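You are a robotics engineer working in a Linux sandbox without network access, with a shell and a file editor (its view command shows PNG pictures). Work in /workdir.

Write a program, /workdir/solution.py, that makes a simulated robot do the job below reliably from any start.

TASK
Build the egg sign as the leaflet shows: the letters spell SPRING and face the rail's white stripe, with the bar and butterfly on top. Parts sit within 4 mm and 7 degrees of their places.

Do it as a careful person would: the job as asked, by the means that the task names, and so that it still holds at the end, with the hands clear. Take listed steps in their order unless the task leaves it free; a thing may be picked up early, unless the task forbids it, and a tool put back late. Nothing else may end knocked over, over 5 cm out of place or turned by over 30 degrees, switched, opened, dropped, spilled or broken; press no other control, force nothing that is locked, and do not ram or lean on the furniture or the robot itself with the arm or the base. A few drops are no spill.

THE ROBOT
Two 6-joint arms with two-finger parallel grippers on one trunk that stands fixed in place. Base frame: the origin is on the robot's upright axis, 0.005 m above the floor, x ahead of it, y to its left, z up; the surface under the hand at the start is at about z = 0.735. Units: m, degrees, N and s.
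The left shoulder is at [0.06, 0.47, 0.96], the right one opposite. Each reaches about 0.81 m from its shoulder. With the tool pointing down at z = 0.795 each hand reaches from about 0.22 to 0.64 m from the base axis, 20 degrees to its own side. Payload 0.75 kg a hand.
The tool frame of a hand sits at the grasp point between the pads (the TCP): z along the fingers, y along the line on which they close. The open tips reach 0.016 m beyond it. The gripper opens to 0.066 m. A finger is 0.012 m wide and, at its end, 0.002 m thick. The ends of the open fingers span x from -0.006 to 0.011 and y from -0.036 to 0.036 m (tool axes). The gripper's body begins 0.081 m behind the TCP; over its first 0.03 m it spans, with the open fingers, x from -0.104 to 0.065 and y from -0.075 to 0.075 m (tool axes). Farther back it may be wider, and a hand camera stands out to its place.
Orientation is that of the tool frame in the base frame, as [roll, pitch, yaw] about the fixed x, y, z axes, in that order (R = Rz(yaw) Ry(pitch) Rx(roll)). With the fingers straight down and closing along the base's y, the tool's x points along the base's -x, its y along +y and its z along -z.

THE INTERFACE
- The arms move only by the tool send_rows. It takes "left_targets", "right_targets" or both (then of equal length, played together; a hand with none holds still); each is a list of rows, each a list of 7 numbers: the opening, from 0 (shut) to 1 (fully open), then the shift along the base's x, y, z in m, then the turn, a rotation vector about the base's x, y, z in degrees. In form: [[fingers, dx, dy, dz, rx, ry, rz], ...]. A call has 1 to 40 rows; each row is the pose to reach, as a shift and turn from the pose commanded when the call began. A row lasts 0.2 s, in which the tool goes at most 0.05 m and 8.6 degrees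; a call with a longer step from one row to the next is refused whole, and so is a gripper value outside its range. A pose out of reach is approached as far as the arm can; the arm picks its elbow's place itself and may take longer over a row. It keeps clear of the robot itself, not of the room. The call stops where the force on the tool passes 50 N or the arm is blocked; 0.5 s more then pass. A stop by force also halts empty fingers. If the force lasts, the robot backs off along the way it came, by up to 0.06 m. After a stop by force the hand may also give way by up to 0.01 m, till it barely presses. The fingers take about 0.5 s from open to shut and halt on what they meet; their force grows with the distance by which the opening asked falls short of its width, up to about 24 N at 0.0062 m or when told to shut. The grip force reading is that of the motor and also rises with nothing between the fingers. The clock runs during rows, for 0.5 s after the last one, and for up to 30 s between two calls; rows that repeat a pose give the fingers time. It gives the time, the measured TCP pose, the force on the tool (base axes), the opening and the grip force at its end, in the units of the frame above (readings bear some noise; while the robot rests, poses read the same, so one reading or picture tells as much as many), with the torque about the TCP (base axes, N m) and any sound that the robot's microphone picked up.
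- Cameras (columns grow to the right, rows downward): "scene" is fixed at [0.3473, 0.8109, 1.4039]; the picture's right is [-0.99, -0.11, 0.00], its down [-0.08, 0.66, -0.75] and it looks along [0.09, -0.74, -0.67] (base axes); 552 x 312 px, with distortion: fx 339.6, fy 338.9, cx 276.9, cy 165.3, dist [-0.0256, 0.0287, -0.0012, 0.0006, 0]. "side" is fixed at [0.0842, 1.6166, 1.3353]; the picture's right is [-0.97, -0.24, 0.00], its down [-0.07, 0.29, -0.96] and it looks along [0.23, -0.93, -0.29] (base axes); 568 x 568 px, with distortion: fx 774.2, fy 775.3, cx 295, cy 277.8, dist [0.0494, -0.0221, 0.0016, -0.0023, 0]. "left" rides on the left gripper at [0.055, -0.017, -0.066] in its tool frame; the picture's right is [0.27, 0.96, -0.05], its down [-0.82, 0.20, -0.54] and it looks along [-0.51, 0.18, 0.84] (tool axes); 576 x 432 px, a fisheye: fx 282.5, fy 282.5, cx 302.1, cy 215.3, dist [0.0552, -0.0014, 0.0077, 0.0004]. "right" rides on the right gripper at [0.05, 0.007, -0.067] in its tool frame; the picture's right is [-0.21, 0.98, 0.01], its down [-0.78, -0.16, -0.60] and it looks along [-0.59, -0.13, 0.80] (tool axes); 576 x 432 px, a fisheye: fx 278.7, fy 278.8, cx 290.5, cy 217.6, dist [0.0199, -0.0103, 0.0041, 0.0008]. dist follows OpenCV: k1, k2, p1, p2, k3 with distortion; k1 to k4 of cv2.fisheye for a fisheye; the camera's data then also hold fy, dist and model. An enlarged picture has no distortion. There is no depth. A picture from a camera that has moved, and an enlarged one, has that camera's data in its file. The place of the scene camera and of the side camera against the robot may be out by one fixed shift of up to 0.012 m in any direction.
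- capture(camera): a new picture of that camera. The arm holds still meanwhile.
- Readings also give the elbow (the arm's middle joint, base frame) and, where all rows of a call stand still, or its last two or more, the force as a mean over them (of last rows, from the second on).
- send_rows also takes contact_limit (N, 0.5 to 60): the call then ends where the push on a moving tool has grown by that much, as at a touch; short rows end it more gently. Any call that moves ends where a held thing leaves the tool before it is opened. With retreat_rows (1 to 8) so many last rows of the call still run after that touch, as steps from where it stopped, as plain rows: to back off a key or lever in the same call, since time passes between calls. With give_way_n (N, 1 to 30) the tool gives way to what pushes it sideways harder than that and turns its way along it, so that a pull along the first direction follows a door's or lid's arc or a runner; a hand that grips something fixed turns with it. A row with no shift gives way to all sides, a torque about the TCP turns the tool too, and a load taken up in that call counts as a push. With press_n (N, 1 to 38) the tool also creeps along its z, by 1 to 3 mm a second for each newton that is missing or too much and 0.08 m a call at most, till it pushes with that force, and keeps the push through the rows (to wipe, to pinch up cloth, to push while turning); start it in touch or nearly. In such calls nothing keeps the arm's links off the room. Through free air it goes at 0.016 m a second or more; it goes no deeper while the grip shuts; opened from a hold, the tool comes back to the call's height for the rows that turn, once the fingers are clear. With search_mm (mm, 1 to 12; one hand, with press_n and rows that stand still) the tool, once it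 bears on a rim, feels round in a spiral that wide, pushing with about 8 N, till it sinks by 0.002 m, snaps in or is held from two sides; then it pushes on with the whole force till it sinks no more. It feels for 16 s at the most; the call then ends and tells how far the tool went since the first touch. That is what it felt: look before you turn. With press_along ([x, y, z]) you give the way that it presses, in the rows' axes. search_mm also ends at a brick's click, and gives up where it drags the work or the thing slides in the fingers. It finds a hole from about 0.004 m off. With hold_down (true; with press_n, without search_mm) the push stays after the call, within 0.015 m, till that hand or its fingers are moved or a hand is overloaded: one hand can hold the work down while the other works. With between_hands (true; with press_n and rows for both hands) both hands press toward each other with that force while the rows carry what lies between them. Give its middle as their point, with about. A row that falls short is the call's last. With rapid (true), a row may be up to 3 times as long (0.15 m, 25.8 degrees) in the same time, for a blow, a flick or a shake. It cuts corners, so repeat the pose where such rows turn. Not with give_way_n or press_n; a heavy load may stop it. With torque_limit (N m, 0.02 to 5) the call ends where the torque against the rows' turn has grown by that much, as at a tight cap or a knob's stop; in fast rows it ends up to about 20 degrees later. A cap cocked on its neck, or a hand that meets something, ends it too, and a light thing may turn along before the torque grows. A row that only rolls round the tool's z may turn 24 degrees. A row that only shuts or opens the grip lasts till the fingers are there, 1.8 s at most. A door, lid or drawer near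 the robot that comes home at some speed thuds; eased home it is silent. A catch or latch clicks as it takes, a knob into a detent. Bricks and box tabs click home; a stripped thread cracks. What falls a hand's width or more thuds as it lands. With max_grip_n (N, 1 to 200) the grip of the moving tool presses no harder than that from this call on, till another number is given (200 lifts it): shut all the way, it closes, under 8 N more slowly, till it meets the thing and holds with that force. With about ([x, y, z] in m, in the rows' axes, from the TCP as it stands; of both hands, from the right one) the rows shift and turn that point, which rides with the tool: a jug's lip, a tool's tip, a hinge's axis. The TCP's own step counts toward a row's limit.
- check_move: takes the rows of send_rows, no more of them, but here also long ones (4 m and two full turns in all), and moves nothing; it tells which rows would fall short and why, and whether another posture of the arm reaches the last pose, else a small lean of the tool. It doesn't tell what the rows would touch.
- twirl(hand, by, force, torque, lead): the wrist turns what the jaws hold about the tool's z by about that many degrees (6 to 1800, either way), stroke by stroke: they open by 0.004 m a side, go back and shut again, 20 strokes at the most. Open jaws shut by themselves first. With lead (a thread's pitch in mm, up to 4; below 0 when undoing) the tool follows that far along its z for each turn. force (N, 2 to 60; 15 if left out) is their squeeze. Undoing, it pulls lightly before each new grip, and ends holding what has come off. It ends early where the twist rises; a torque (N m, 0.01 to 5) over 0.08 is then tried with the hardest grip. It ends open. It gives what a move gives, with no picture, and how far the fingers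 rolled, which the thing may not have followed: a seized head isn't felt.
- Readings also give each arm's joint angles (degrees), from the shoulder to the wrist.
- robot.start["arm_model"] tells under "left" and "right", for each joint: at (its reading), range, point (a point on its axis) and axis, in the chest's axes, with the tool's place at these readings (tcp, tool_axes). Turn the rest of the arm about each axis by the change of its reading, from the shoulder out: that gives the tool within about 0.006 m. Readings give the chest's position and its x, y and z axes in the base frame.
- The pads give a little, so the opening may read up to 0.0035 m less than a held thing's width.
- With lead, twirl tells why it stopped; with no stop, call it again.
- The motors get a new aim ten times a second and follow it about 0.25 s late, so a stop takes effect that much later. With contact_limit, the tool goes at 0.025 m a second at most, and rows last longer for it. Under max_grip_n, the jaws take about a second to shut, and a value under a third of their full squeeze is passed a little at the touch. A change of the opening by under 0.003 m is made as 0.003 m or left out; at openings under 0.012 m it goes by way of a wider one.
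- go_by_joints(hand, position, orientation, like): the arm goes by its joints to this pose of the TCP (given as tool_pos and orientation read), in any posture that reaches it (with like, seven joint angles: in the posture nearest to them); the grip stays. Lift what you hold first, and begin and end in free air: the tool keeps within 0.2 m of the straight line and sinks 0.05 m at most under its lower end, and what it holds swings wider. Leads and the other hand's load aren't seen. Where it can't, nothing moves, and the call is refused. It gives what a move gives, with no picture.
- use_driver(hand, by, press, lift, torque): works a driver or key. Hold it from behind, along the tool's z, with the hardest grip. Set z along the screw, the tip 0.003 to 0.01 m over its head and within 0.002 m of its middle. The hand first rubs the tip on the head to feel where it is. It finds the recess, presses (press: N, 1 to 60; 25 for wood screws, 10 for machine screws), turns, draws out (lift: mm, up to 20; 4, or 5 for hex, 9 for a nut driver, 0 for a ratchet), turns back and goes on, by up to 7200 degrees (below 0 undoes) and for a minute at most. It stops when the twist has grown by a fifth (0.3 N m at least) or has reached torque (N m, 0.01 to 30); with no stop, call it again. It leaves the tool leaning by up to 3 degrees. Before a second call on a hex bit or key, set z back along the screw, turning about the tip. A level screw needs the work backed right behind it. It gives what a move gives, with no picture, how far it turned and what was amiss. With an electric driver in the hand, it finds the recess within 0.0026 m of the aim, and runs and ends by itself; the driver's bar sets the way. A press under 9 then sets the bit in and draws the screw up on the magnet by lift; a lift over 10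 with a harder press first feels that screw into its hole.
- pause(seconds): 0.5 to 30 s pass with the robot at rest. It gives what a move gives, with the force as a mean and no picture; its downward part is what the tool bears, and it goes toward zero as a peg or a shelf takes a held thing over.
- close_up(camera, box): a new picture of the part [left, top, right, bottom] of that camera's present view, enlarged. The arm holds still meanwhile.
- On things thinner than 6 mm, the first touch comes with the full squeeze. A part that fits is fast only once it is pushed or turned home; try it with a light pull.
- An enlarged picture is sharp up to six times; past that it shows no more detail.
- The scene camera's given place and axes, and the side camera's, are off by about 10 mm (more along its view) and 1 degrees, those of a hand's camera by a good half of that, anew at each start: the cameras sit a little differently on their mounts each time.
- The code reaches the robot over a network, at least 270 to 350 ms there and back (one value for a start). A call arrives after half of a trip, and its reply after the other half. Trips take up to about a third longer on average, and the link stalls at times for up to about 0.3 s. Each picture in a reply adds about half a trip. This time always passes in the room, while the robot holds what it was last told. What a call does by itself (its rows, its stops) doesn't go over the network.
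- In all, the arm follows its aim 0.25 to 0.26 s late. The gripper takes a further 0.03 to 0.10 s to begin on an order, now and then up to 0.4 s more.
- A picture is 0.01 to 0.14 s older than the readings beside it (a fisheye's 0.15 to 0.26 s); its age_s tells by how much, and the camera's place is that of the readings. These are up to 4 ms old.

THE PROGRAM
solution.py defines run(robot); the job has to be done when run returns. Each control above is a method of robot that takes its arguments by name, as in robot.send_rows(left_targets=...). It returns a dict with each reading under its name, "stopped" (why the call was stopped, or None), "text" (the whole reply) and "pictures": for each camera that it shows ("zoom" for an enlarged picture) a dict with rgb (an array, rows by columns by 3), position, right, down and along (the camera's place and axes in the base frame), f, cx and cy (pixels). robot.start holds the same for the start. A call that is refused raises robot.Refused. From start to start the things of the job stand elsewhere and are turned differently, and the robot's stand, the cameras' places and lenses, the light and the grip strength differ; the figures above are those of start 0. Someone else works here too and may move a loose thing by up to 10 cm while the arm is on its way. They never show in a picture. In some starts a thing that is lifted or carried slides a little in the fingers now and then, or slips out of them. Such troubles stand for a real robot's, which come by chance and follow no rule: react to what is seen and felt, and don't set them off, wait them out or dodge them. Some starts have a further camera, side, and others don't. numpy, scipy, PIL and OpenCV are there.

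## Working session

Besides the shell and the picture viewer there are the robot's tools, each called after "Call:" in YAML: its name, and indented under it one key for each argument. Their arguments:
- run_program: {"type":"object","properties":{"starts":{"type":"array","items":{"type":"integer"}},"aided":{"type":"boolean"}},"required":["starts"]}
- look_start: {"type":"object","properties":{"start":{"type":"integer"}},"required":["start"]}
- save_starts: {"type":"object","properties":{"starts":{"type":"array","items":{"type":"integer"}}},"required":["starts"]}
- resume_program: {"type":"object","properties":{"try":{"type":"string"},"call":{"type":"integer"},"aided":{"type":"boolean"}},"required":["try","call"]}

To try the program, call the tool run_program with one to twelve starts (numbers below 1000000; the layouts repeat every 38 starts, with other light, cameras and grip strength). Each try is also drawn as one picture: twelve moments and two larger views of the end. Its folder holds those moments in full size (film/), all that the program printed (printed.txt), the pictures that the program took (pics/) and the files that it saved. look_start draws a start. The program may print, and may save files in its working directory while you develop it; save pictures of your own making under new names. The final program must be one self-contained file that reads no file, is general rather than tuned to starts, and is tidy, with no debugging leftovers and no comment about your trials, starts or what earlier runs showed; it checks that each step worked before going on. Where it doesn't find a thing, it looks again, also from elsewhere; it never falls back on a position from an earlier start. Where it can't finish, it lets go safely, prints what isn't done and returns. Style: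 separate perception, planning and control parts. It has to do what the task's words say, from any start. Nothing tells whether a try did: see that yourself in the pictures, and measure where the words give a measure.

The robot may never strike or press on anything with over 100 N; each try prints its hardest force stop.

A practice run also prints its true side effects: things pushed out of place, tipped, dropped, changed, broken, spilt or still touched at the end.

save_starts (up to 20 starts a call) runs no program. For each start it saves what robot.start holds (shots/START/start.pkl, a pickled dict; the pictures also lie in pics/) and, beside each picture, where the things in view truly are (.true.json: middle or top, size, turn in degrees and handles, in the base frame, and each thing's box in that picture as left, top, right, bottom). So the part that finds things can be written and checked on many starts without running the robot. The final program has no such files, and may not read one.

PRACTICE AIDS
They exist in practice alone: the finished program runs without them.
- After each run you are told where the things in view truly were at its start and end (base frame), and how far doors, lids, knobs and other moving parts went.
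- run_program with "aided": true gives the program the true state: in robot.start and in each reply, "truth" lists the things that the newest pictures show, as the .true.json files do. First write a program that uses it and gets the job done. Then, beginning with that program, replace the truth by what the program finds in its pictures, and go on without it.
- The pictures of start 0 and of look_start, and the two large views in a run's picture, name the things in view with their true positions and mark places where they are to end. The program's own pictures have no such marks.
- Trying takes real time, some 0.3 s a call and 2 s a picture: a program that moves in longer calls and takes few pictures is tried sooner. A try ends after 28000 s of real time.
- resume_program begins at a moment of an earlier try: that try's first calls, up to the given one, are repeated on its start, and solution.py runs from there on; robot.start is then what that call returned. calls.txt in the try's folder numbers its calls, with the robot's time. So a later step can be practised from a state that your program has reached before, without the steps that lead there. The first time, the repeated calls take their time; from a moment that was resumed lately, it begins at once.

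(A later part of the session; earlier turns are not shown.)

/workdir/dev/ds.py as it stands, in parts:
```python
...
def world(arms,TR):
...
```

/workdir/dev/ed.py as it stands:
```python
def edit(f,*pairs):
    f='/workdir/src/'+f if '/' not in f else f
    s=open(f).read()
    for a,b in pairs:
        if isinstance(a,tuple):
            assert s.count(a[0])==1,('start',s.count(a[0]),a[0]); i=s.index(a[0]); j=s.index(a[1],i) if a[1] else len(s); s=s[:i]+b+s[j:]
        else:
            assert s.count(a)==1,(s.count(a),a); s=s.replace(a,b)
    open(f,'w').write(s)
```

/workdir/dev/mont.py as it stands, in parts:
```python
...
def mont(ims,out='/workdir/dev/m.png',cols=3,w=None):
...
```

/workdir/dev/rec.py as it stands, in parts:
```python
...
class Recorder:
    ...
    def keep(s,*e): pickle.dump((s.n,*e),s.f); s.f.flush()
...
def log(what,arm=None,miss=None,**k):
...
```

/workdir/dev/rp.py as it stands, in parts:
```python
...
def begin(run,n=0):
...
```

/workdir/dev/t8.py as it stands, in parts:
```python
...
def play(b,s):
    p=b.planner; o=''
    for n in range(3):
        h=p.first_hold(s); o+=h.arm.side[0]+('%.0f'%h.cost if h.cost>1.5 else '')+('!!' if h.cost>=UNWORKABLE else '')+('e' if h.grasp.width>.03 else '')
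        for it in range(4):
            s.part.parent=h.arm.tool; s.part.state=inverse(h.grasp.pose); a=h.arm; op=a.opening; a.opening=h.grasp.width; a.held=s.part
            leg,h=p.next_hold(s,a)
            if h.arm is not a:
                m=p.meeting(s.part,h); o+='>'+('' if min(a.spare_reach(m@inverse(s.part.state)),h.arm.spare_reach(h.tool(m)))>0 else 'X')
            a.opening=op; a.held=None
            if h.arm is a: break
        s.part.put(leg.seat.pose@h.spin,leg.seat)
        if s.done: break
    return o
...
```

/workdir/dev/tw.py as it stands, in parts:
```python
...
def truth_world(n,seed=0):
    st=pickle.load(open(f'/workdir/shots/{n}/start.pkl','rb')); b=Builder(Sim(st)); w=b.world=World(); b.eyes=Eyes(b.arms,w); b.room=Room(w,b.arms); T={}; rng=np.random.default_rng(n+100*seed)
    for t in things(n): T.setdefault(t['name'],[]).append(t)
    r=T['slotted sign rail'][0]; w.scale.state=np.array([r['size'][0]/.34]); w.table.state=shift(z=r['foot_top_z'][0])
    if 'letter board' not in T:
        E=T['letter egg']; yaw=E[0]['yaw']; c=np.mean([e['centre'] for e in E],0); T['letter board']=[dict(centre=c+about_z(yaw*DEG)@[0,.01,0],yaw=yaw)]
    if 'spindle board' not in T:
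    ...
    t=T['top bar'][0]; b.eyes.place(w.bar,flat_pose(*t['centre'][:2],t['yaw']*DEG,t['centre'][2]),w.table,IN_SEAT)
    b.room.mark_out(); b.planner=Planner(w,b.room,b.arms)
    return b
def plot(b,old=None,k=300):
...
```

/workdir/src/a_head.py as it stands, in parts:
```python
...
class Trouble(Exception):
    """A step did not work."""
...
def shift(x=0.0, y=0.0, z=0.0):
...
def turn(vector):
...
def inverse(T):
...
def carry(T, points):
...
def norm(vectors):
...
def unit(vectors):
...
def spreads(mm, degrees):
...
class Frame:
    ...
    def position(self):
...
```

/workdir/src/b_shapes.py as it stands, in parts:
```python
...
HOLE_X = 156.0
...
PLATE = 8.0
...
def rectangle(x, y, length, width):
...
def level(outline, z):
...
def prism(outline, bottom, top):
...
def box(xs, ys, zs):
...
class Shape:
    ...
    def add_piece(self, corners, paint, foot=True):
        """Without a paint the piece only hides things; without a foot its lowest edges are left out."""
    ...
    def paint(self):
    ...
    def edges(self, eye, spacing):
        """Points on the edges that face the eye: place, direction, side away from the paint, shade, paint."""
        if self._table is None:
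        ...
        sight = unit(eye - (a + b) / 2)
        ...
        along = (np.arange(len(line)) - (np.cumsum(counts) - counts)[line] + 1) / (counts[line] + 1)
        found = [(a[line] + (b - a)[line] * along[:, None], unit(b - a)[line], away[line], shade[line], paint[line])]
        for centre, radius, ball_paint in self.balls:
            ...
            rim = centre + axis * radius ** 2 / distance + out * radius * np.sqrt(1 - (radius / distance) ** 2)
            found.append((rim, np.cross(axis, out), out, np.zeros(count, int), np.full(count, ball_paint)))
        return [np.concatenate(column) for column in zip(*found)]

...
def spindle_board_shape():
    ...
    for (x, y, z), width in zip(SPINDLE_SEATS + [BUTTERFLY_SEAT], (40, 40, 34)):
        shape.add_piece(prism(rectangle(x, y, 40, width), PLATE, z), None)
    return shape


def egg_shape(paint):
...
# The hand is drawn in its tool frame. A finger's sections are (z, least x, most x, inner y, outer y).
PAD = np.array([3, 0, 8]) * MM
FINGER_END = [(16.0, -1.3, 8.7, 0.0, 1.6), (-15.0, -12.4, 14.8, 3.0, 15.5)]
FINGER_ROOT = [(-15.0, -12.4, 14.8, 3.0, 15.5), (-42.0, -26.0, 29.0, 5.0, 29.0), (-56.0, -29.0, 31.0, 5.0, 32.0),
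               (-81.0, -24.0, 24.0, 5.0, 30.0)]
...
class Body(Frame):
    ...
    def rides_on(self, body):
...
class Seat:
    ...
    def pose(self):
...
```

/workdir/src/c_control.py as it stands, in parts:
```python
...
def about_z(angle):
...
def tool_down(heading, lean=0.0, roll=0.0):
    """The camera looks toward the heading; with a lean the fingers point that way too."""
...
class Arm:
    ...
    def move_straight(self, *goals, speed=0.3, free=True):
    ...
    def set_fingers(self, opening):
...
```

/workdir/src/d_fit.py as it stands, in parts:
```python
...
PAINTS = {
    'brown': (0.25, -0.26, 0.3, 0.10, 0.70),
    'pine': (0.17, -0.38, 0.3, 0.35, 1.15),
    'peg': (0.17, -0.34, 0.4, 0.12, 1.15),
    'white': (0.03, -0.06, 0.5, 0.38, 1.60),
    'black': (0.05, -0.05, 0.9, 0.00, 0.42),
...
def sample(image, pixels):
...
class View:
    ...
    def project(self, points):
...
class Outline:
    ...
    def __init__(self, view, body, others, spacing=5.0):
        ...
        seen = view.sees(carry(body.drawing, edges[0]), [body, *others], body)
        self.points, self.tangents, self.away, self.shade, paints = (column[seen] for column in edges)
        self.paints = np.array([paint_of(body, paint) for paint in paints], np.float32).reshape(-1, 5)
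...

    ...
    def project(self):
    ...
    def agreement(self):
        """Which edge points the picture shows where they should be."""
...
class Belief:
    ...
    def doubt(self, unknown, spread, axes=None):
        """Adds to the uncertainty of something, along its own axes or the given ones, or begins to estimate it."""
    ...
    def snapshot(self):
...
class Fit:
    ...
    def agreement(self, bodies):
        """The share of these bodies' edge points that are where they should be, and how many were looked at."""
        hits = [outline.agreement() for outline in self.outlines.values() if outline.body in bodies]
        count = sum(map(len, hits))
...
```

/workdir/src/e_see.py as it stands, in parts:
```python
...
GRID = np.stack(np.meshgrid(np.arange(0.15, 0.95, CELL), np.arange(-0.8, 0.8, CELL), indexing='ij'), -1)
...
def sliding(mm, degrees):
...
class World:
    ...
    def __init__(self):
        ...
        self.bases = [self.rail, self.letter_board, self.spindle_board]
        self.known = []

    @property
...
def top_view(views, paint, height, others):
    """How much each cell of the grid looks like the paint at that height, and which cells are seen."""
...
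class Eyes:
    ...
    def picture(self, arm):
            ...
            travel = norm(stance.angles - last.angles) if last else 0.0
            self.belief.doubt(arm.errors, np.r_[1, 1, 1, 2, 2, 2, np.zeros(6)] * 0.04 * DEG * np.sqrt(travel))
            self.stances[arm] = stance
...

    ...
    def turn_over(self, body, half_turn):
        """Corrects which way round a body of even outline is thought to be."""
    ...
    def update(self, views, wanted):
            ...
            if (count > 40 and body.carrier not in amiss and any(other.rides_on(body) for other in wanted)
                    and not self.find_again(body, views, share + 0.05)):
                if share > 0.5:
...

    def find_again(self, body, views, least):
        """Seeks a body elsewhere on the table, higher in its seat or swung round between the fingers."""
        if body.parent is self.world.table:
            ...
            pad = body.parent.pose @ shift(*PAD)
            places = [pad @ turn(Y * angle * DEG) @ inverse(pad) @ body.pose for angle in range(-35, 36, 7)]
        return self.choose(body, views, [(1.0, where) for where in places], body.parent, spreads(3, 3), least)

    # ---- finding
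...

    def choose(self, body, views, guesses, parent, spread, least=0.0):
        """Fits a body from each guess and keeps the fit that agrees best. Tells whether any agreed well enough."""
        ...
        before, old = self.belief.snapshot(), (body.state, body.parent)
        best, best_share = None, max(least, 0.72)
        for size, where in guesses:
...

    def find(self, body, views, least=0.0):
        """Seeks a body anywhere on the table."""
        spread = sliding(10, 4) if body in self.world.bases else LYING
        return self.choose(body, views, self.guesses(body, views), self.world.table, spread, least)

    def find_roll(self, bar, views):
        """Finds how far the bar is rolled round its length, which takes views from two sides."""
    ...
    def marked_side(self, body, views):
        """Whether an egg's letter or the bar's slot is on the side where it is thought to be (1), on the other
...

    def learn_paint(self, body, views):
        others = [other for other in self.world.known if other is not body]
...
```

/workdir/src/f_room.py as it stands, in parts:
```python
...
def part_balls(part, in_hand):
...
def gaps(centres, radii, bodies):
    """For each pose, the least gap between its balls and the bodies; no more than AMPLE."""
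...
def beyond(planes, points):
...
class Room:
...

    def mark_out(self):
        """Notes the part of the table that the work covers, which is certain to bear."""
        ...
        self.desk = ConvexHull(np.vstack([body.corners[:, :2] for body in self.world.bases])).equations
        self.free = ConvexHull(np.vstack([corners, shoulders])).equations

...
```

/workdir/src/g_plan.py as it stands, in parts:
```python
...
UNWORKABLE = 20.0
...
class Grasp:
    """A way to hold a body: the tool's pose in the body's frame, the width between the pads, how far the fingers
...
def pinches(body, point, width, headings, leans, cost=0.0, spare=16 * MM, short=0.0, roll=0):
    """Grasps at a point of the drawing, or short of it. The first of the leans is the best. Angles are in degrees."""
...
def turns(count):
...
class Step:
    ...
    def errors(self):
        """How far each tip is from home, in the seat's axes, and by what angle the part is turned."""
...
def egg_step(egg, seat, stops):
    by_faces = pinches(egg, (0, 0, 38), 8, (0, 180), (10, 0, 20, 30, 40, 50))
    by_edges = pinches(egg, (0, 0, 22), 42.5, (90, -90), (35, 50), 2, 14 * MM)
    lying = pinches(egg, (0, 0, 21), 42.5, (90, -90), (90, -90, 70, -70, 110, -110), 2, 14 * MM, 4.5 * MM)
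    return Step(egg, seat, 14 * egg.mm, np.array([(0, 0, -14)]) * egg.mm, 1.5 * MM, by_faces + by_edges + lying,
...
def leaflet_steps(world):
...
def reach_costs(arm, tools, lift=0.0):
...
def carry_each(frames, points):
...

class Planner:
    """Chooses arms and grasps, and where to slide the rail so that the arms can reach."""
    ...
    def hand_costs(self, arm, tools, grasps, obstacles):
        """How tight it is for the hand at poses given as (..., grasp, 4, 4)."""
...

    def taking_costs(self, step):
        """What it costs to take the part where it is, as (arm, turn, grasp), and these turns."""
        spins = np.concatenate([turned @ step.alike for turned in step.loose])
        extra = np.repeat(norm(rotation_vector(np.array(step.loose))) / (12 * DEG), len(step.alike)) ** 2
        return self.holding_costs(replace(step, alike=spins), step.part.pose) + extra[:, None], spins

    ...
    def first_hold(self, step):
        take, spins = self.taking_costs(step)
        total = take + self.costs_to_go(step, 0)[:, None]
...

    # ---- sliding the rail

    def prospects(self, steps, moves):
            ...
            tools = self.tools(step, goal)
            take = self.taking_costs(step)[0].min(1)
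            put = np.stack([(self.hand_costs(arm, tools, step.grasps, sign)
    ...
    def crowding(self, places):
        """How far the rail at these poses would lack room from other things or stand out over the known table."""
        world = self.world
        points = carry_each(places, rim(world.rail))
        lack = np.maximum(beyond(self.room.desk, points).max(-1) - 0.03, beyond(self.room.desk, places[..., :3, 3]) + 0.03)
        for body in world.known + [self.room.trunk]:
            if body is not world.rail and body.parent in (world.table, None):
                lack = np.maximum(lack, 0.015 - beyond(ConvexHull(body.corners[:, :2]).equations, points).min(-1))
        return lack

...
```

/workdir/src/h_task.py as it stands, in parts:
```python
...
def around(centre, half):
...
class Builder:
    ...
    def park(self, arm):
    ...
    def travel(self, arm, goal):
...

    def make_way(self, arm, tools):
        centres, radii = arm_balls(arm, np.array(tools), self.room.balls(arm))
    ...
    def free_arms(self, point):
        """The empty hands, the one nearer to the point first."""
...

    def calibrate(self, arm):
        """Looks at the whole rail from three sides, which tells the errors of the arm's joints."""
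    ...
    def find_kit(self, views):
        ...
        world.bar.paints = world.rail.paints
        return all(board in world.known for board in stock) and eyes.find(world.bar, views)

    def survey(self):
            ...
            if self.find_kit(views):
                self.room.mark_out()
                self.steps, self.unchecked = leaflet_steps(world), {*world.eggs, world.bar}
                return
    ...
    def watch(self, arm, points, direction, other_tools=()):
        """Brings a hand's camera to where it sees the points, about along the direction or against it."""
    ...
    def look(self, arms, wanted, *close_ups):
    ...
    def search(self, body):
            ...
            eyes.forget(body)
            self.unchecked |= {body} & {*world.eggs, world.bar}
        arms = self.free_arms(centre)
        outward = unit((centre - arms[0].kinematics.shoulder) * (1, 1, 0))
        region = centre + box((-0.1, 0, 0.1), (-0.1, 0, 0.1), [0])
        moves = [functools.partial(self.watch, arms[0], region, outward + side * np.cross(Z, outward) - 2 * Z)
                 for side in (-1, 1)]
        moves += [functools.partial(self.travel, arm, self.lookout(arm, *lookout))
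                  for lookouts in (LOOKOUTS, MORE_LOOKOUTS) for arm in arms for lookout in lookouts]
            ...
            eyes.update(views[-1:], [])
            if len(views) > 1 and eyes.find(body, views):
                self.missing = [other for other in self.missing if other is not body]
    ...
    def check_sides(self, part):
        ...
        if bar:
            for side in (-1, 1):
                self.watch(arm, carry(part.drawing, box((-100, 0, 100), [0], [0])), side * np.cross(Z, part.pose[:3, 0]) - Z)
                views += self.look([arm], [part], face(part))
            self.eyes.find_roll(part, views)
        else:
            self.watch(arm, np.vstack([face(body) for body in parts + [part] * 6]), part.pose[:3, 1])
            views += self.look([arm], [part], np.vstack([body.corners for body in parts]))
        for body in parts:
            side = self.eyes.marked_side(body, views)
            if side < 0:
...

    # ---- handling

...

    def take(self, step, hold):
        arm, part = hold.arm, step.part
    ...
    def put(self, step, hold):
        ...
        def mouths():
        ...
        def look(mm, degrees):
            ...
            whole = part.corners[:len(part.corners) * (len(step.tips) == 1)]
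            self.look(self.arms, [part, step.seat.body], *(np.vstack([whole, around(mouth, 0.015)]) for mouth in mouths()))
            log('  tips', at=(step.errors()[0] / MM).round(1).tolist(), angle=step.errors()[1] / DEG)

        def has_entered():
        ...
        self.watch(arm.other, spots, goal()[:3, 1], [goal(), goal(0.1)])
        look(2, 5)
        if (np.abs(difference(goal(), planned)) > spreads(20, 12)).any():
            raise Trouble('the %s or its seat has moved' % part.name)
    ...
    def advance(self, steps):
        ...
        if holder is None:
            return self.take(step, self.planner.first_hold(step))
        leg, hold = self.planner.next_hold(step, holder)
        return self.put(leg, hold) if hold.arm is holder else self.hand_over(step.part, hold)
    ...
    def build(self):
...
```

```bash
cd /workdir/runs; cat > ../dev/tr.sh <<'E'
for d in /workdir/runs/$1*; do echo "-- $(basename $d) enters $(grep -c ' enter ' $d/log.txt) puts $(grep -c '== put' $d/log.txt)"; grep 'TROUBLE\|  (\|lack\|hand over' $d/log.txt | cut -c1-${2:-110} | head -${3:-12}; done
E
sh ../dev/tr.sh 021
```

```text
-- 021_start22 enters 12 puts 11
#67   (true: slotted sign rail moved [-61. -29.   0.])
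#71 TROUBLE the right arm was stopped: stopped in row 14 (right hand): the held thing left the tool; the comma
#75 TROUBLE the rail has moved
#92   (true: slotted sign rail moved [-88. -12.   0.])
-- 021_start29 enters 14 puts 11
#103   (true: slotted sign rail moved [19. 82.  0.])
#122   (true: slotted sign rail moved [-15.  20.   0.])
#365 TROUBLE lost sight of the rail
-- 021_start30 enters 31 puts 15
#53   (true: slotted sign rail moved [-130.  -39.    0.])
#425 lack lack=6.936
#438 == hand over bar cost=4.509
#483 TROUBLE lost sight of the rail
#512 TROUBLE lost sight of the rail
#558 TROUBLE lost sight of the rail
#629 TROUBLE the bar did not find its way in
#718 TROUBLE the bar did not find its way in
#778 TROUBLE lost sight of the bar
-- 021_start37 enters 9 puts 8
#59   (true: slotted sign rail moved [-34.  14.   0.])
#436 TROUBLE the left arm cannot reach there
#440 TROUBLE the left arm cannot reach there
#444 TROUBLE the left arm cannot reach there
#448 TROUBLE the left arm cannot reach there
#452 TROUBLE the left arm cannot reach there
#456 TROUBLE the left arm cannot reach there
-- 021_start41 enters 7 puts 8
#56   (true: slotted sign rail moved [-59. -36.   0.])
#380 TROUBLE lost sight of the rail
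#402 TROUBLE the rail cannot be found
#424 TROUBLE the rail cannot be found
#446 TROUBLE the rail cannot be found
#468 TROUBLE the rail cannot be found
#490 TROUBLE the rail cannot be found
-- 021_start79 enters 12 puts 11
#54   (true: slotted sign rail moved [-49. -31.   0.])
#385 TROUBLE lost sight of the rail
#441 == hand over bar cost=4.914
```

```bash
cd /workdir/runs; for s in 41 30 29 79; do grep scores 021_start$s/log.txt | grep -o 'rai=[0-9]*' | cut -c5- | awk 'NR%3==0' | tr '\n' ' '; echo; done; grep -B4 '#380 TROUBLE' 021_start41/log.txt | cut -c1-110; python ../dev/mont.py 4 430 021_start41/ov/{377,378,379,380}.jpg 021_start30/ov/{480,481,482,483}.jpg
```

```text
95 100 100 100 91 94 95 100 95 87 96 97 94 100 97 80 84 81 43 83 75 86 81 100 85 94 88 87 83 91 81 100 88 94 86 
100 98 100 87 88 84 86 73 88 86 84 97 91 95 92 94 86 83 91 90 83 87 60 89 86 89 71 83 44 83 67 80 88 56 84 73 82 69 86 84 85 
100 98 97 74 99 94 92 96 97 77 95 78 90 90 95 95 96 91 30 91 91 89 93 96 81 91 76 79 91 
98 100 100 99 90 89 88 100 94 93 90 70 93 96 93 88 90 84 33 85 91 77 80 72 63 92 89 
#374 == put spindle 2 cost=0 home=True
#380 scores rai=43/223 let=97/188 spi=88/454
#380 chose body=rail share=0.72 found=False
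#380 look lost=['rail']
#380 TROUBLE lost sight of the rail
```

View /workdir/dev/m.png

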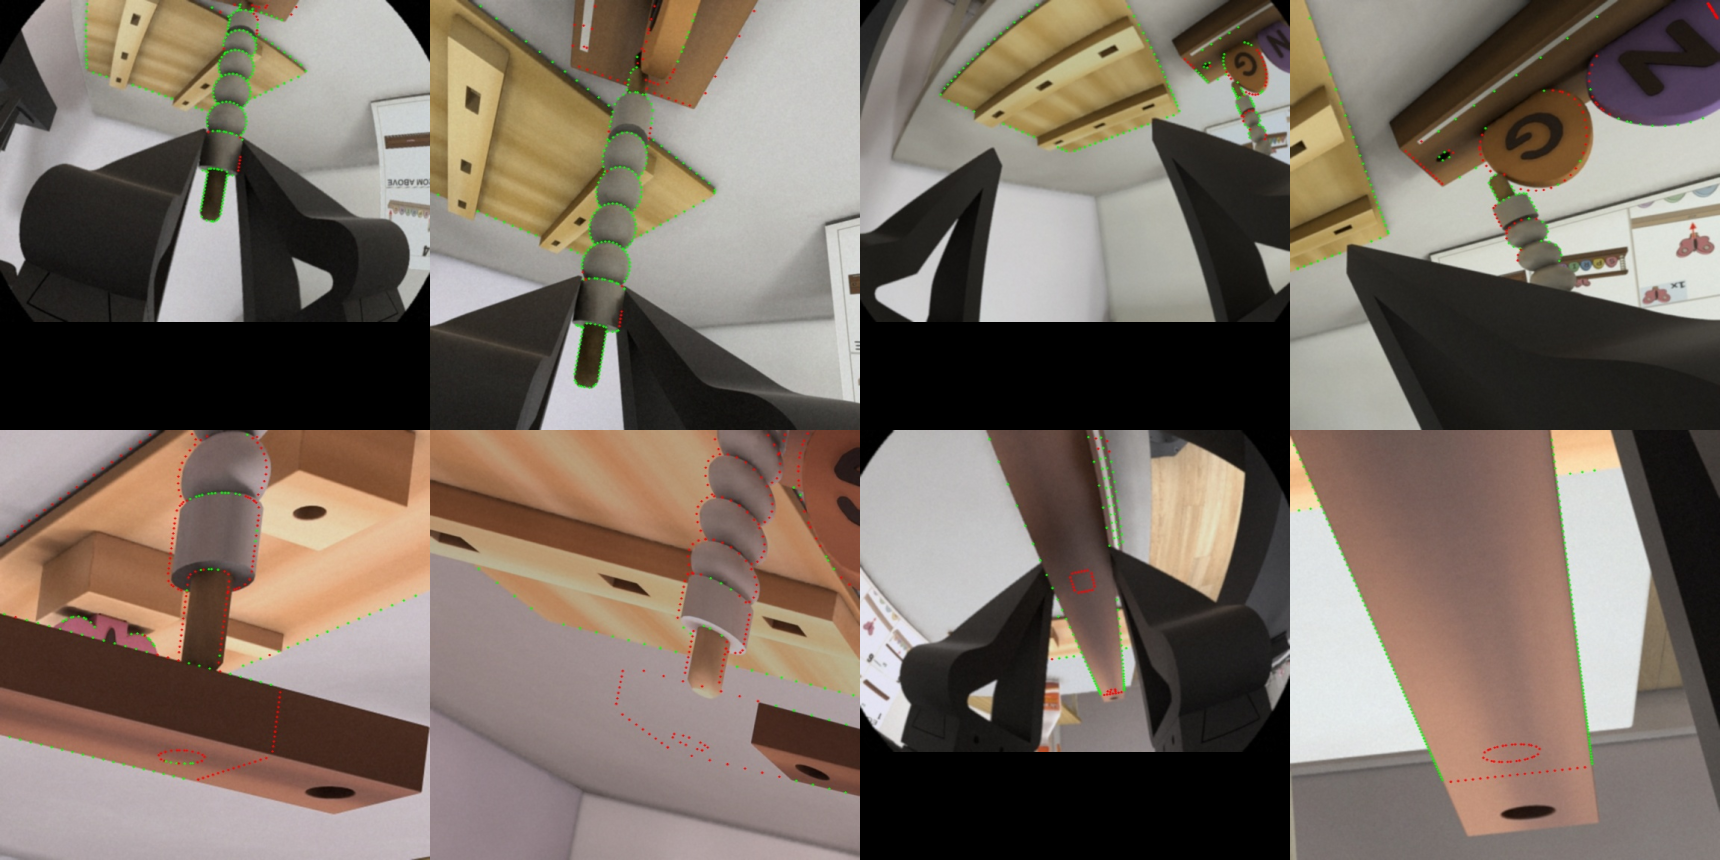

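```bash
cd /workdir/dev; export OMP_NUM_THREADS=1; cat > t17.py <<'E'
from rp import *
from t8 import truth_world,plot
ims=[]
b,r=begin('021_start37'); keep=[]
def fk(s,views): keep.extend(views); o(s,views); raise KeyboardInterrupt
o=Builder.find_kit; Builder.find_kit=fk
try: b.build()
except KeyboardInterrupt: pass
B=b.world.spindle_board; g=np.stack(np.meshgrid(np.arange(-90,90,.8),np.arange(-200,200,.8),indexing='ij'),-1); P=carry(B.drawing,level(g.reshape(-1,2),16))
for v in sorted(keep,key=lambda v:norm((v.camera.position-B.position)[:2]))[:2]: ims.append(np.clip(sample(v.image,v.project(P)).reshape(*g.shape[:2],3)[...,::-1]*230,0,255).astype(np.uint8))
for n in (33,6): ims.append(plot(truth_world(n),k=360))
mont(ims,cols=2,w=500)
E
python t17.py
```

```text
(no output)
```

View /workdir/dev/m.png

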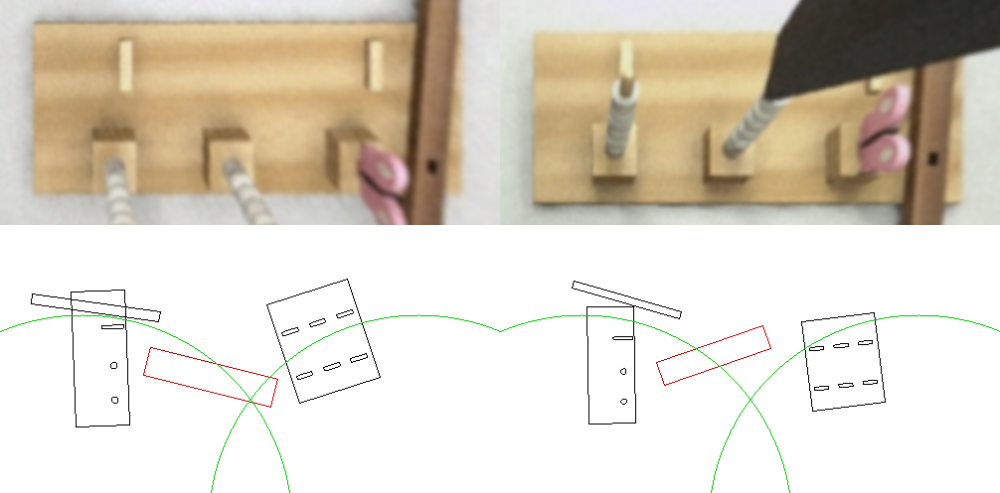

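```bash
cd /workdir/dev; export OMP_NUM_THREADS=1; cat > /tmp/e5.py <<'E'
from ed import edit
edit('b_shapes.py',
("""        shape.add_piece(prism(rectangle(x, y, 40, width), PLATE, z), None)
""","""        shape.add_piece(prism(rectangle(x, y, 40, width), PLATE, z), None)
    for y in (-100, 100):
        shape.add_piece(prism(rectangle(-36, y, 40, 10), PLATE, 2 * PLATE), None)
"""),
('''place, direction, side away from the paint, shade, paint."""''','''place, direction, side away from the paint, shade, paint and
        worth. Points on a long edge are worth less, as they still agree when the shape has slid along it."""'''),
("""away[line], shade[line], paint[line])]""","""away[line], shade[line], paint[line],
                  np.where(norm(b - a) > 300, 0.4, 1.0)[line])]"""),
("np.zeros(count, int), np.full(count, ball_paint)))","np.zeros(count, int), np.full(count, ball_paint), np.ones(count)))"))
edit('d_fit.py',
("self.shade, paints = (column","self.shade, paints, self.worth = (column"),
(("        hits = [outline.agreement()",None),'''        outlines = [outline for outline in self.outlines.values() if outline.body in bodies]
        hits = sum(outline.worth @ outline.agreement() for outline in outlines)
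        return hits / max(sum(outline.worth.sum() for outline in outlines), 1), sum(map(len, outlines))
'''))
edit('e_see.py',
("* 0.04 * DEG * np.sqrt(travel)","* 0.08 * DEG * np.sqrt(travel)"),
("""        world = self.world
        before = self.belief.snapshot()
        fit = self.fit(views, world.known)
""","""        world = self.world
        for body in world.known:
            if body.parent is world.table:
                self.belief.doubt(body, sliding(0.3, 0.1) * (1 if any(other.rides_on(body) for other in wanted) else 3))
        before = self.belief.snapshot()
        fit = self.fit(views, world.known)
"""),
("""for angle in range(-35, 36, 7)]
""","""for angle in range(-35, 36, 7)]
            places += [pad @ shift(*(axis * mm * MM)) @ inverse(pad) @ body.pose for axis in (X, Z) for mm in (-18, -9, 9, 18)]
"""),
("or swung round between the fingers","or shifted between the fingers"),
("""        return self.choose(body, views, self.guesses(body, views), self.world.table, spread, least)
""","""        guesses = self.guesses(body, views) + [(1.0, body.pose)] * (body in self.world.known)
        return self.choose(body, views, guesses, self.world.table, spread, least)
"""),
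(("    def find_roll(","    def calibrate("),'''    def find_lie(self, bar, views):
        """Finds how the bar is rolled and where it ends, which takes close views from two sides."""
        rolls = [turn(X * angle * DEG) for angle in range(0, 360, 30)]
        slides = [shift(x=mm * MM) for mm in range(-72, 73, 9)]
        for changes, least in ((rolls[:6], 0.3), (slides, 0.3), (rolls, 0.75)):
            guesses = [(1.0, bar.pose @ change) for change in changes]
            if not self.choose(bar, views, guesses, self.world.table, spreads(3, (10, 1, 1)), least):
                return False
        return True

'''),
("guesses, parent, spread, least=0.0):","guesses, parent, spread, least):"),
("None, max(least, 0.72)","None, least"),
("def find(self, body, views, least=0.0):","def find(self, body, views, least=0.72):"),
("self.find_again(body, views, share + 0.05)","self.find_again(body, views, max(share + 0.05, 0.7))"))
edit('f_room.py',
(("    def mark_out(self):","        self.free = Convex"),'''    def mark_out(self, views):
        """Notes where the table is certain to bear: under the work, and in front of it as far as its top is seen."""
        world = self.world
        corners = np.vstack([body.corners[:, :2] for body in world.known])
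        shoulders = [arm.kinematics.shoulder[:2] + (-0.2, 0.15 * arm.sign) for arm in self.arms]
        bare = ndimage.binary_erosion(top_view(views, PAINTS['white'], world.height, world.known)[0] > 0.8, iterations=7)
        in_front = (GRID[..., 0] < world.rail.position[0]) & (np.abs(GRID[..., 1] - world.rail.position[1]) < 0.3)
        self.desk = ConvexHull(np.vstack([corners, GRID[bare & in_front]])).equations
'''))
edit('g_plan.py',
("""class Planner:""",'''def trailed(body, point, pull, count=6):
    """The poses through which a lying body trails behind a point of it that is pulled."""
    where, centre, places = body.pose, body.corners.mean(0), []
    for _ in range(count):
        lever = point - centre
        swing = np.cross(lever, pull / count)[2] / (1.4 * lever @ lever + 0.02 ** 2)
        move = shift(*(point + pull / count)) @ turn(Z * swing) @ shift(*-point)
        where, point, centre = move @ where, carry(move, point), carry(move, centre)
        places.append(where)
    return np.array(places)


class Planner:'''),
("""    # ---- sliding the rail
""",'''    # ---- drawing things nearer

    def drag(self, step):
        """How a fingertip best draws a lying part nearer, as the arm, the tool's pose and the pull; None if it can't."""
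        part, world = step.part, self.world
        obstacles = [body for body in world.known if body is not part]
        balls = part_balls(part, np.eye(4))
        points = carry(part.pose, step.tips * X) if part is world.bar else part.corners.mean(0)[None]
        points[:, 2] = world.height + 2 * balls[0, 3]
        fingertip = Grasp(shift(*-FINGERTIP), 0, 0)
        snug = min(gaps(carry_each(part.pose[None], balls[:, :3]), balls[:, 3], obstacles)[0], 0) - 2 * MM
        best, best_cost = None, self.taking_costs(step, part.pose)[0].min() - 1
        for arm, point in itertools.product(self.arms, points):
            outward = np.arctan2(*(point - arm.kinematics.shoulder)[1::-1])
            tools = np.array([shift(*point) @ tool_down(outward + aside * DEG, lean * DEG) @ spin @ fingertip.pose
                              for aside in (0, -25, 25) for lean in (10, 20, 30, 40, 48) for spin in turns(2)])
            for bearing, distance in itertools.product((-60, -30, 0, 30, 60), (0.03, 0.05, 0.08, 0.11, 0.14)):
                pull = -distance * about_z(outward + bearing * DEG)[:, 0]
                ways = np.array([shift(*(pull * share)) @ tools for share in (0, 0.5, 1)])
                pressing = (reach_costs(arm, ways, 0.03) + self.hand_costs(arm, ways[:, :, None], [fingertip], obstacles)[..., 0]).max(0)
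                places = trailed(part, point, pull)
                if (pressing.min() < UNWORKABLE and beyond(self.room.desk, places[-1, :3, 3]) < 0.05
                        and gaps(carry_each(places, balls[:, :3]), balls[:, 3], obstacles).min() > snug):
                    cost = pressing.min() / 2 + self.taking_costs(step, places[-1])[0].min() + 5 * distance
                    if cost < best_cost:
                        best, best_cost = (arm, tools[pressing.argmin()], pull), cost
        return best
'''),
("def taking_costs(self, step):","def taking_costs(self, step, where):"),("take the part where it is,","take the part at this pose,"),
("alike=spins), step.part.pose)","alike=spins), where)"),
("take, spins = self.taking_costs(step)","take, spins = self.taking_costs(step, step.part.pose)"),
("take = self.taking_costs(step)[0]","take = self.taking_costs(step, step.part.pose)[0]"))
edit('b_shapes.py',("PAD = np.array([3, 0, 8]) * MM\n","PAD = np.array([3, 0, 8]) * MM\nFINGERTIP = np.array([3.7, 0, 16]) * MM\n"))
edit('h_task.py',
("self.room.mark_out()","self.room.mark_out(views)"),
("eyes.find(world.bar, views)","eyes.find(world.bar, views, 0.5)"),
("""            if len(views) > 1 and eyes.find(body, views):""","""            if len(views) > 1 and eyes.find(body, views, 0.5 if body is world.bar else 0.72):"""),
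("""        arms = self.free_arms(centre)
""","""        arms = self.free_arms(centre)
        if arms[0].other.held is not None:
            self.stand_by(arms[0].other)
        else:
            self.park(arms[0].other)
"""),
("""    def make_way(self""",'''    def stand_by(self, arm):
        """Takes a held part out of the way, over the table on the arm's own side."""
        shoulder = arm.kinematics.shoulder
        outward = min((body.position - shoulder for body in self.world.bases), key=norm)[:2]
        place = shoulder[:2] + unit(outward) * min(norm(outward), 0.5)
        self.travel(arm, shift(*place, self.world.height + 0.24) @ tool_down(np.arctan2(*outward[::-1])))

    def make_way(self'''),
(("            for side in (-1, 1):\n                self.watch(arm, carry(part.drawing, box((-100","        else:\n            self.watch(arm, np.vstack([face"),'''            for side in (-1, 1):
                length = carry(part.drawing, box(np.linspace(-190, 190, 5), [0], [0]))
                self.watch(arm, length, side * np.cross(Z, part.pose[:3, 0]) - Z)
                views += self.look([arm], [], *(around(part.point(x), 0.04) for x in (-HOLE_X, 0, HOLE_X)))
            if not self.eyes.find_lie(part, views):
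                self.missing.append(part)
                raise Trouble('the bar is not where it seemed')
'''),
("""    def take(self, step, hold):""",'''    def drag(self, part, arm, tool, pull):
        """Presses the shut fingers on a lying part and draws it along."""
        log('== drag ' + part.name, side=arm.side, pull=pull)
        self.make_way(arm, [tool, shift(*pull) @ tool])
        self.travel(arm, shift(z=0.03) @ tool @ shift(z=-0.05))
        was = part.pose
        self.look([arm], [part])
        tool = part.pose @ inverse(was) @ tool
        arm.set_fingers(0)
        self.missing.append(part)
        arm.move_straight(shift(z=0.03) @ tool, shift(z=-3 * MM) @ tool, speed=0.15, free=False)
        arm.move_straight(shift(*(pull - 3 * MM * Z)) @ tool, speed=0.15, free=False)
        log('dragged', arm=arm)
        arm.move_straight(shift(z=0.06) @ arm.tool.pose, speed=0.2, free=False)
        arm.set_fingers(FULL_OPENING)

    def take(self, step, hold):'''),
("""            return self.take(step, self.planner.first_hold(step))
""","""            hold = self.planner.first_hold(step)
            drag = hold.cost >= UNWORKABLE and step.part.carrier is None and self.planner.drag(step)
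            return self.drag(step.part, *drag) if drag else self.take(step, hold)
"""),
("""            self.look(self.arms, [part, step.seat.body], *(np.vstack([whole, around(mouth, 0.015)]) for mouth in mouths()))
            log('  tips', at=(step.errors()[0] / MM).round(1).tolist(), angle=step.errors()[1] / DEG)
""","""            views = self.look(self.arms, [part, step.seat.body], *(np.vstack([whole, around(mouth, 0.015)]) for mouth in mouths()))
            log('  tips', at=(step.errors()[0] / MM).round(1).tolist(), angle=step.errors()[1] / DEG)
            return views
"""),
("""        look(2, 5)
""","""        views = look(2, 5)
        if part in self.world.two_sided and self.eyes.correct_side(part, views) < 0:
            raise Trouble('the %s is held the wrong way round' % part.name)
"""),
(("        for body in parts:\n            side =","    # ---- handling"),'''        self.unchecked -= {body for body in parts if self.eyes.correct_side(body, views)}

'''),
("leaflet_steps(world), {*world.eggs, world.bar}","leaflet_steps(world), set(world.two_sided)"),
("{body} & {*world.eggs, world.bar}","{body} & world.two_sided"))
edit('e_see.py',
("""        self.known = []
""","""        self.two_sided = {*self.eggs, self.bar}
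        self.known = []
"""),
("""    def learn_paint(""",'''    def correct_side(self, body, views):
        """Like marked_side, and takes note where the mark is on the other side."""
        side = self.marked_side(body, views)
        if side < 0:
            self.turn_over(body, turn((X if body is self.world.bar else Z) * np.pi))
        return side

    def learn_paint('''))
edit('/workdir/dev/tw.py',("b.room.mark_out();","b.room.mark_out([]); c=np.vstack([x.corners[:,:2] for x in w.bases]); b.room.desk=ConvexHull(np.vstack([c,[(c[:,0].min()+.01,y) for y in (-.3,.3)]])).equations;"))
edit('/workdir/dev/t8.py',("""    for n in range(3):
        h=p""","""    for n in range(3):
        for k in range(4):
            d=p.first_hold(s).cost>=UNWORKABLE and s.part.carrier is None and p.drag(s)
            if d: o+='D%s%.0f'%(d[0].side[0],norm(d[2])*100); s.part.put(trailed(s.part,carry(d[1],FINGERTIP),d[2])[-1],b.world.table)
        h=p"""))
E
PYTHONPATH=. python /tmp/e5.py; time python t8.py "[6,33,37,22]"
```

```text
6 [l -14,-8,-10] Dl11l2; 33 [l -6,-2,0] r2e r7er l30!! r28!!l24!! l2; 37 [r -8,2,0] Dl11l4 l3e; 22 [r -14,-2,40] [l -6,0,20] r4l r3 l3e; 
real	0m28.517s
user	0m27.320s
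sys	0m1.084s
```

```bash
cd /workdir/dev; export OMP_NUM_THREADS=1; python - <<'E'
from ed import edit
edit('g_plan.py',("""(10, 0, 20, 30, 40, 50))
    by_edges = pinches(egg""","""(10, 0, 20, 30, 40, 50))
    by_faces += pinches(egg, (0, 0, 27), 8, (0, 180), (45, 37, 55), 1.5, short=17 * MM)
    by_edges = pinches(egg"""))
E
for s in 0 1 2; do python t8.py "[33,22]" $s; done
```

```text
33 [l -6,-2,0] r2e r7er r8el2 r8> l2; 22 [l -18,-2,-120] r2 r11r7> r8> l3e; 33 [l -6,-4,0] r2e r12el6l r14er8> l2; 22 [r -14,-2,40] [l -6,0,20] r4l r3 r4l l3e; 33 [l -6,-4,0] r26!! r8el2 r14er8> l2; 22 [r -14,-2,40] r5l r5l l3e; 
```

Call:
run_program:
  starts: [33,37,30,41,6]
  aided: true

```text
start 33: the program ran to its end; ended at 574 s after 325 calls; force stops 0; side effects: sg i is still touched; picture: runs/022_start33/film.png
truly, at the start (base frame, m): slotted sign rail middle [0.473, 0.112, 0.747], turned 76.0 degrees; top bar middle [0.668, 0.433, 0.749], turned -98.0 degrees; wooden butterfly middle [0.614, 0.384, 0.786], turned -91.0 degrees; beaded spindle middle [0.41, 0.379, 0.814], turned -129.0 degrees; beaded spindle middle [0.507, 0.381, 0.814], turned -51.0 degrees; letter egg middle [0.651, -0.263, 0.782], turned -72.0 degrees; letter egg middle [0.479, -0.152, 0.782], turned 108.0 degrees; letter egg middle [0.504, -0.228, 0.782], turned 108.0 degrees; letter egg middle [0.626, -0.187, 0.782], turned -72.0 degrees; letter egg middle [0.528, -0.303, 0.782], turned -72.0 degrees; letter egg middle [0.601, -0.112, 0.782], turned -72.0 degrees; letter board middle [0.575, -0.204, 0.747], turned -72.0 degrees; spindle board middle [0.527, 0.42, 0.75], turned -88.0 degrees
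truly, at the end (base frame, m): slotted sign rail middle [0.48, 0.083, 0.747], turned 69.0 degrees; top bar middle [0.668, 0.433, 0.749], turned -98.0 degrees; wooden butterfly middle [0.614, 0.384, 0.786], turned -91.0 degrees; beaded spindle middle [0.41, 0.379, 0.814], turned -129.0 degrees; beaded spindle middle [0.507, 0.381, 0.814], turned -51.0 degrees; letter egg middle [0.436, -0.036, 0.783], turned 70.0 degrees; letter egg middle [0.453, 0.012, 0.783], turned 69.0 degrees; letter egg middle [0.471, 0.059, 0.783], turned 69.0 degrees; letter egg middle [0.461, -0.16, 0.833], turned -72.0 degrees; letter egg middle [0.528, -0.304, 0.782], turned -72.0 degrees; letter egg middle [0.6, -0.112, 0.782], turned -72.0 degrees; letter board middle [0.574, -0.204, 0.747], turned -72.0 degrees; spindle board middle [0.527, 0.42, 0.75], turned -88.0 degrees
too many troubles
3 done 7 troubles 554 102

start 37: the program ran to its end; ended at 990 s after 559 calls; force stops 0; side effects: none; picture: runs/022_start37/film.png
truly, at the start (base frame, m): slotted sign rail middle [0.431, -0.037, 0.748], turned -88.0 degrees; top bar middle [0.714, 0.225, 0.75], turned 79.0 degrees; wooden butterfly middle [0.653, 0.236, 0.785], turned 84.0 degrees; beaded spindle middle [0.461, 0.257, 0.811], turned 47.0 degrees; beaded spindle middle [0.552, 0.247, 0.811], turned 85.0 degrees; letter egg middle [0.501, -0.346, 0.781], turned 92.0 degrees; letter egg middle [0.379, -0.349, 0.781], turned 92.0 degrees; letter egg middle [0.503, -0.421, 0.781], turned -91.0 degrees; letter egg middle [0.381, -0.424, 0.781], turned 92.0 degrees; letter egg middle [0.377, -0.274, 0.781], turned -88.0 degrees; letter egg middle [0.499, -0.27, 0.781], turned 92.0 degrees;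 letter board middle [0.45, -0.347, 0.747], turned -88.0 degrees
truly, at the end (base frame, m): slotted sign rail middle [0.396, -0.023, 0.748], turned -98.0 degrees; top bar middle [0.396, -0.023, 0.858], turned 82.0 degrees; wooden butterfly middle [0.396, -0.024, 0.884], turned 83.0 degrees; beaded spindle middle [0.417, 0.134, 0.806], turned 45.0 degrees; beaded spindle middle [0.375, -0.181, 0.806], turned 120.0 degrees; letter egg middle [0.412, 0.096, 0.782], turned -98.0 degrees; letter egg middle [0.405, 0.048, 0.782], turned -98.0 degrees; letter egg middle [0.399, 0.0, 0.782], turned -98.0 degrees; letter egg middle [0.392, -0.047, 0.782], turned -98.0 degrees; letter egg middle [0.386, -0.094, 0.782], turned -98.0 degrees; letter egg middle [0.38, -0.142, 0.782], turned -98.0 degrees; letter board middle [0.45, -0.348, 0.747], turned -89.0 degrees
10 done 0 troubles 899 125

start 30: the program ran to its end; ended at 1256 s after 667 calls; force stops 0; side effects: none; picture: runs/022_start30/film.png
truly, at the start (base frame, m): slotted sign rail middle [0.51, 0.038, 0.754], turned -175.0 degrees; top bar middle [0.481, 0.381, 0.762], turned -12.0 degrees; wooden butterfly middle [0.604, 0.267, 0.793], turned 86.0 degrees; beaded spindle middle [0.399, 0.28, 0.821], turned -72.0 degrees; beaded spindle middle [0.496, 0.274, 0.821], turned 3.0 degrees; letter egg middle [0.522, -0.316, 0.789], turned 90.0 degrees; letter egg middle [0.395, -0.401, 0.789], turned 92.0 degrees; letter egg middle [0.39, -0.241, 0.789], turned 92.0 degrees; letter egg middle [0.519, -0.236, 0.789], turned -88.0 degrees; letter egg middle [0.525, -0.396, 0.789], turned -88.0 degrees; letter egg middle [0.393, -0.321, 0.789], turned 92.0 degrees; spindle board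 middle [0.52, 0.31, 0.757], turned -94.0 degrees; letter board middle [0.468, -0.318, 0.753], turned -88.0 degrees
truly, at the end (base frame, m): slotted sign rail middle [0.465, -0.103, 0.754], turned -169.0 degrees; top bar middle [0.465, -0.103, 0.871], turned -169.0 degrees; wooden butterfly middle [0.465, -0.103, 0.898], turned 12.0 degrees; beaded spindle middle [0.3, -0.135, 0.815], turned -77.0 degrees; beaded spindle middle [0.631, -0.071, 0.815], turned -79.0 degrees; letter egg middle [0.589, -0.079, 0.79], turned -169.0 degrees; letter egg middle [0.54, -0.088, 0.79], turned -170.0 degrees; letter egg middle [0.49, -0.098, 0.79], turned -170.0 degrees; letter egg middle [0.44, -0.108, 0.79], turned -169.0 degrees; letter egg middle [0.39, -0.117, 0.79], turned -169.0 degrees; letter egg middle [0.34, -0.127, 0.79], turned -169.0 degrees
10 done 4 troubles 1165 177

start 41: the program ran to its end; ended at 1316 s after 592 calls; force stops 0; side effects: sg bar was dropped, not set down; picture: runs/022_start41/film.png
truly, at the start (base frame, m): slotted sign rail middle [0.418, 0.047, 0.747], turned -71.0 degrees; top bar middle [0.423, 0.529, 0.746], turned -21.0 degrees; wooden butterfly middle [0.507, 0.304, 0.784], turned 91.0 degrees; beaded spindle middle [0.313, 0.301, 0.81], turned 162.0 degrees; beaded spindle middle [0.405, 0.303, 0.81], turned -51.0 degrees; letter egg middle [0.455, -0.228, 0.78], turned 89.0 degrees; letter egg middle [0.331, -0.378, 0.78], turned 89.0 degrees; letter egg middle [0.455, -0.304, 0.78], turned -91.0 degrees; letter egg middle [0.332, -0.302, 0.78], turned 89.0 degrees; letter egg middle [0.333, -0.226, 0.78], turned -91.0 degrees; letter egg middle [0.454, -0.379, 0.78], turned 89.0 degrees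; letter board middle [0.403, -0.303, 0.746], turned -91.0 degrees; spindle board middle [0.424, 0.339, 0.749], turned -89.0 degrees
truly, at the end (base frame, m): slotted sign rail middle [0.402, 0.206, 0.774], turned 2.0 degrees; top bar middle [0.411, 0.071, 0.747], turned 11.0 degrees; wooden butterfly middle [0.505, 0.347, 0.772], turned -89.0 degrees; beaded spindle middle [0.244, 0.142, 0.756], turned 134.0 degrees; beaded spindle middle [0.564, 0.152, 0.76], turned -9.0 degrees; letter egg middle [0.282, 0.167, 0.762], turned 2.0 degrees; letter egg middle [0.33, 0.17, 0.762], turned 2.0 degrees; letter egg middle [0.379, 0.159, 0.738], turned 3.0 degrees; letter egg middle [0.427, 0.171, 0.762], turned 2.0 degrees; letter egg middle [0.475, 0.173, 0.762], turned 2.0 degrees; letter egg middle [0.527, 0.158, 0.738], turned 8.0 degrees; letter board middle [0.403, -0.303, 0.746], turned -91.0 degrees; spindle board middle [0.423, 0.344, 0.749], turned -89.0 degrees
too many troubles
8 done 7 troubles 1188 259

start 6: the program ran to its end; ended at 998 s after 583 calls; force stops 0; side effects: none; picture: runs/022_start6/film.png
truly, at the start (base frame, m): slotted sign rail middle [0.535, 0.103, 0.743], turned -71.0 degrees; top bar middle [0.69, 0.346, 0.738], turned 74.0 degrees; wooden butterfly middle [0.583, 0.357, 0.777], turned 91.0 degrees; beaded spindle middle [0.406, 0.353, 0.801], turned 24.0 degrees; beaded spindle middle [0.49, 0.355, 0.801], turned -85.0 degrees; letter egg middle [0.554, -0.185, 0.773], turned 97.0 degrees; letter egg middle [0.459, -0.334, 0.773], turned 97.0 degrees; letter egg middle [0.451, -0.266, 0.773], turned -83.0 degrees; letter egg middle [0.443, -0.198, 0.773], turned 97.0 degrees; letter egg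 middle [0.57, -0.322, 0.773], turned -83.0 degrees; letter egg middle [0.562, -0.254, 0.773], turned 97.0 degrees; letter board middle [0.516, -0.259, 0.743], turned -83.0 degrees; spindle board middle [0.508, 0.388, 0.746], turned -89.0 degrees
truly, at the end (base frame, m): slotted sign rail middle [0.402, 0.029, 0.743], turned -79.0 degrees; top bar middle [0.403, 0.028, 0.843], turned 101.0 degrees; wooden butterfly middle [0.402, 0.028, 0.867], turned 101.0 degrees; beaded spindle middle [0.429, -0.114, 0.796], turned 45.0 degrees; beaded spindle middle [0.375, 0.171, 0.796], turned -75.0 degrees; letter egg middle [0.382, 0.136, 0.774], turned -79.0 degrees; letter egg middle [0.39, 0.093, 0.774], turned -79.0 degrees; letter egg middle [0.398, 0.05, 0.774], turned -79.0 degrees; letter egg middle [0.406, 0.007, 0.774], turned -79.0 degrees; letter egg middle [0.414, -0.035, 0.774], turned -79.0 degrees; letter egg middle [0.422, -0.079, 0.774], turned -80.0 degrees
10 done 0 troubles 914 111
```

```bash
sh /workdir/dev/tr.sh 022
```

```text
-- 022_start30 enters 12 puts 11
#51   (true: slotted sign rail moved [ -45. -141.    0.])
#342 == hand over spindle 1 cost=4.309
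#349 TROUBLE lost sight of the spindle 1
#351 == hand over spindle 1 cost=4.309
#380 TROUBLE lost sight of the rail
#466 TROUBLE the bar is not where it seemed
#542 TROUBLE the bar is not where it seemed
#572 == hand over bar cost=4.875
-- 022_start33 enters 7 puts 11
#105   (true: slotted sign rail moved [  7. -29.   0.])
#265 TROUBLE lost sight of the egg I
#272 TROUBLE lost sight of the egg I
#279 TROUBLE lost sight of the egg I
#286 TROUBLE lost sight of the egg I
#293 TROUBLE lost sight of the egg I
#318 TROUBLE lost sight of the egg I
-- 022_start37 enters 13 puts 10
#61   (true: slotted sign rail moved [-34.  15.   0.])
-- 022_start41 enters 10 puts 9
#54   (true: slotted sign rail moved [-56. -37.   0.])
#421 TROUBLE the bar has moved
#426 TROUBLE the bar has moved
#428 lack lack=4.242
#470 TROUBLE lost sight of the rail
#472   (true: slotted sign rail moved [ 42. 198.  27.])
#472 TROUBLE the left arm was stopped: stopped in row 19 (left hand): the held thing left the tool; the comman
#514 TROUBLE the rail cannot be found
#553 TROUBLE the rail cannot be found
-- 022_start6 enters 13 puts 11
#52   (true: slotted sign rail moved [-133.  -74.    0.])
```

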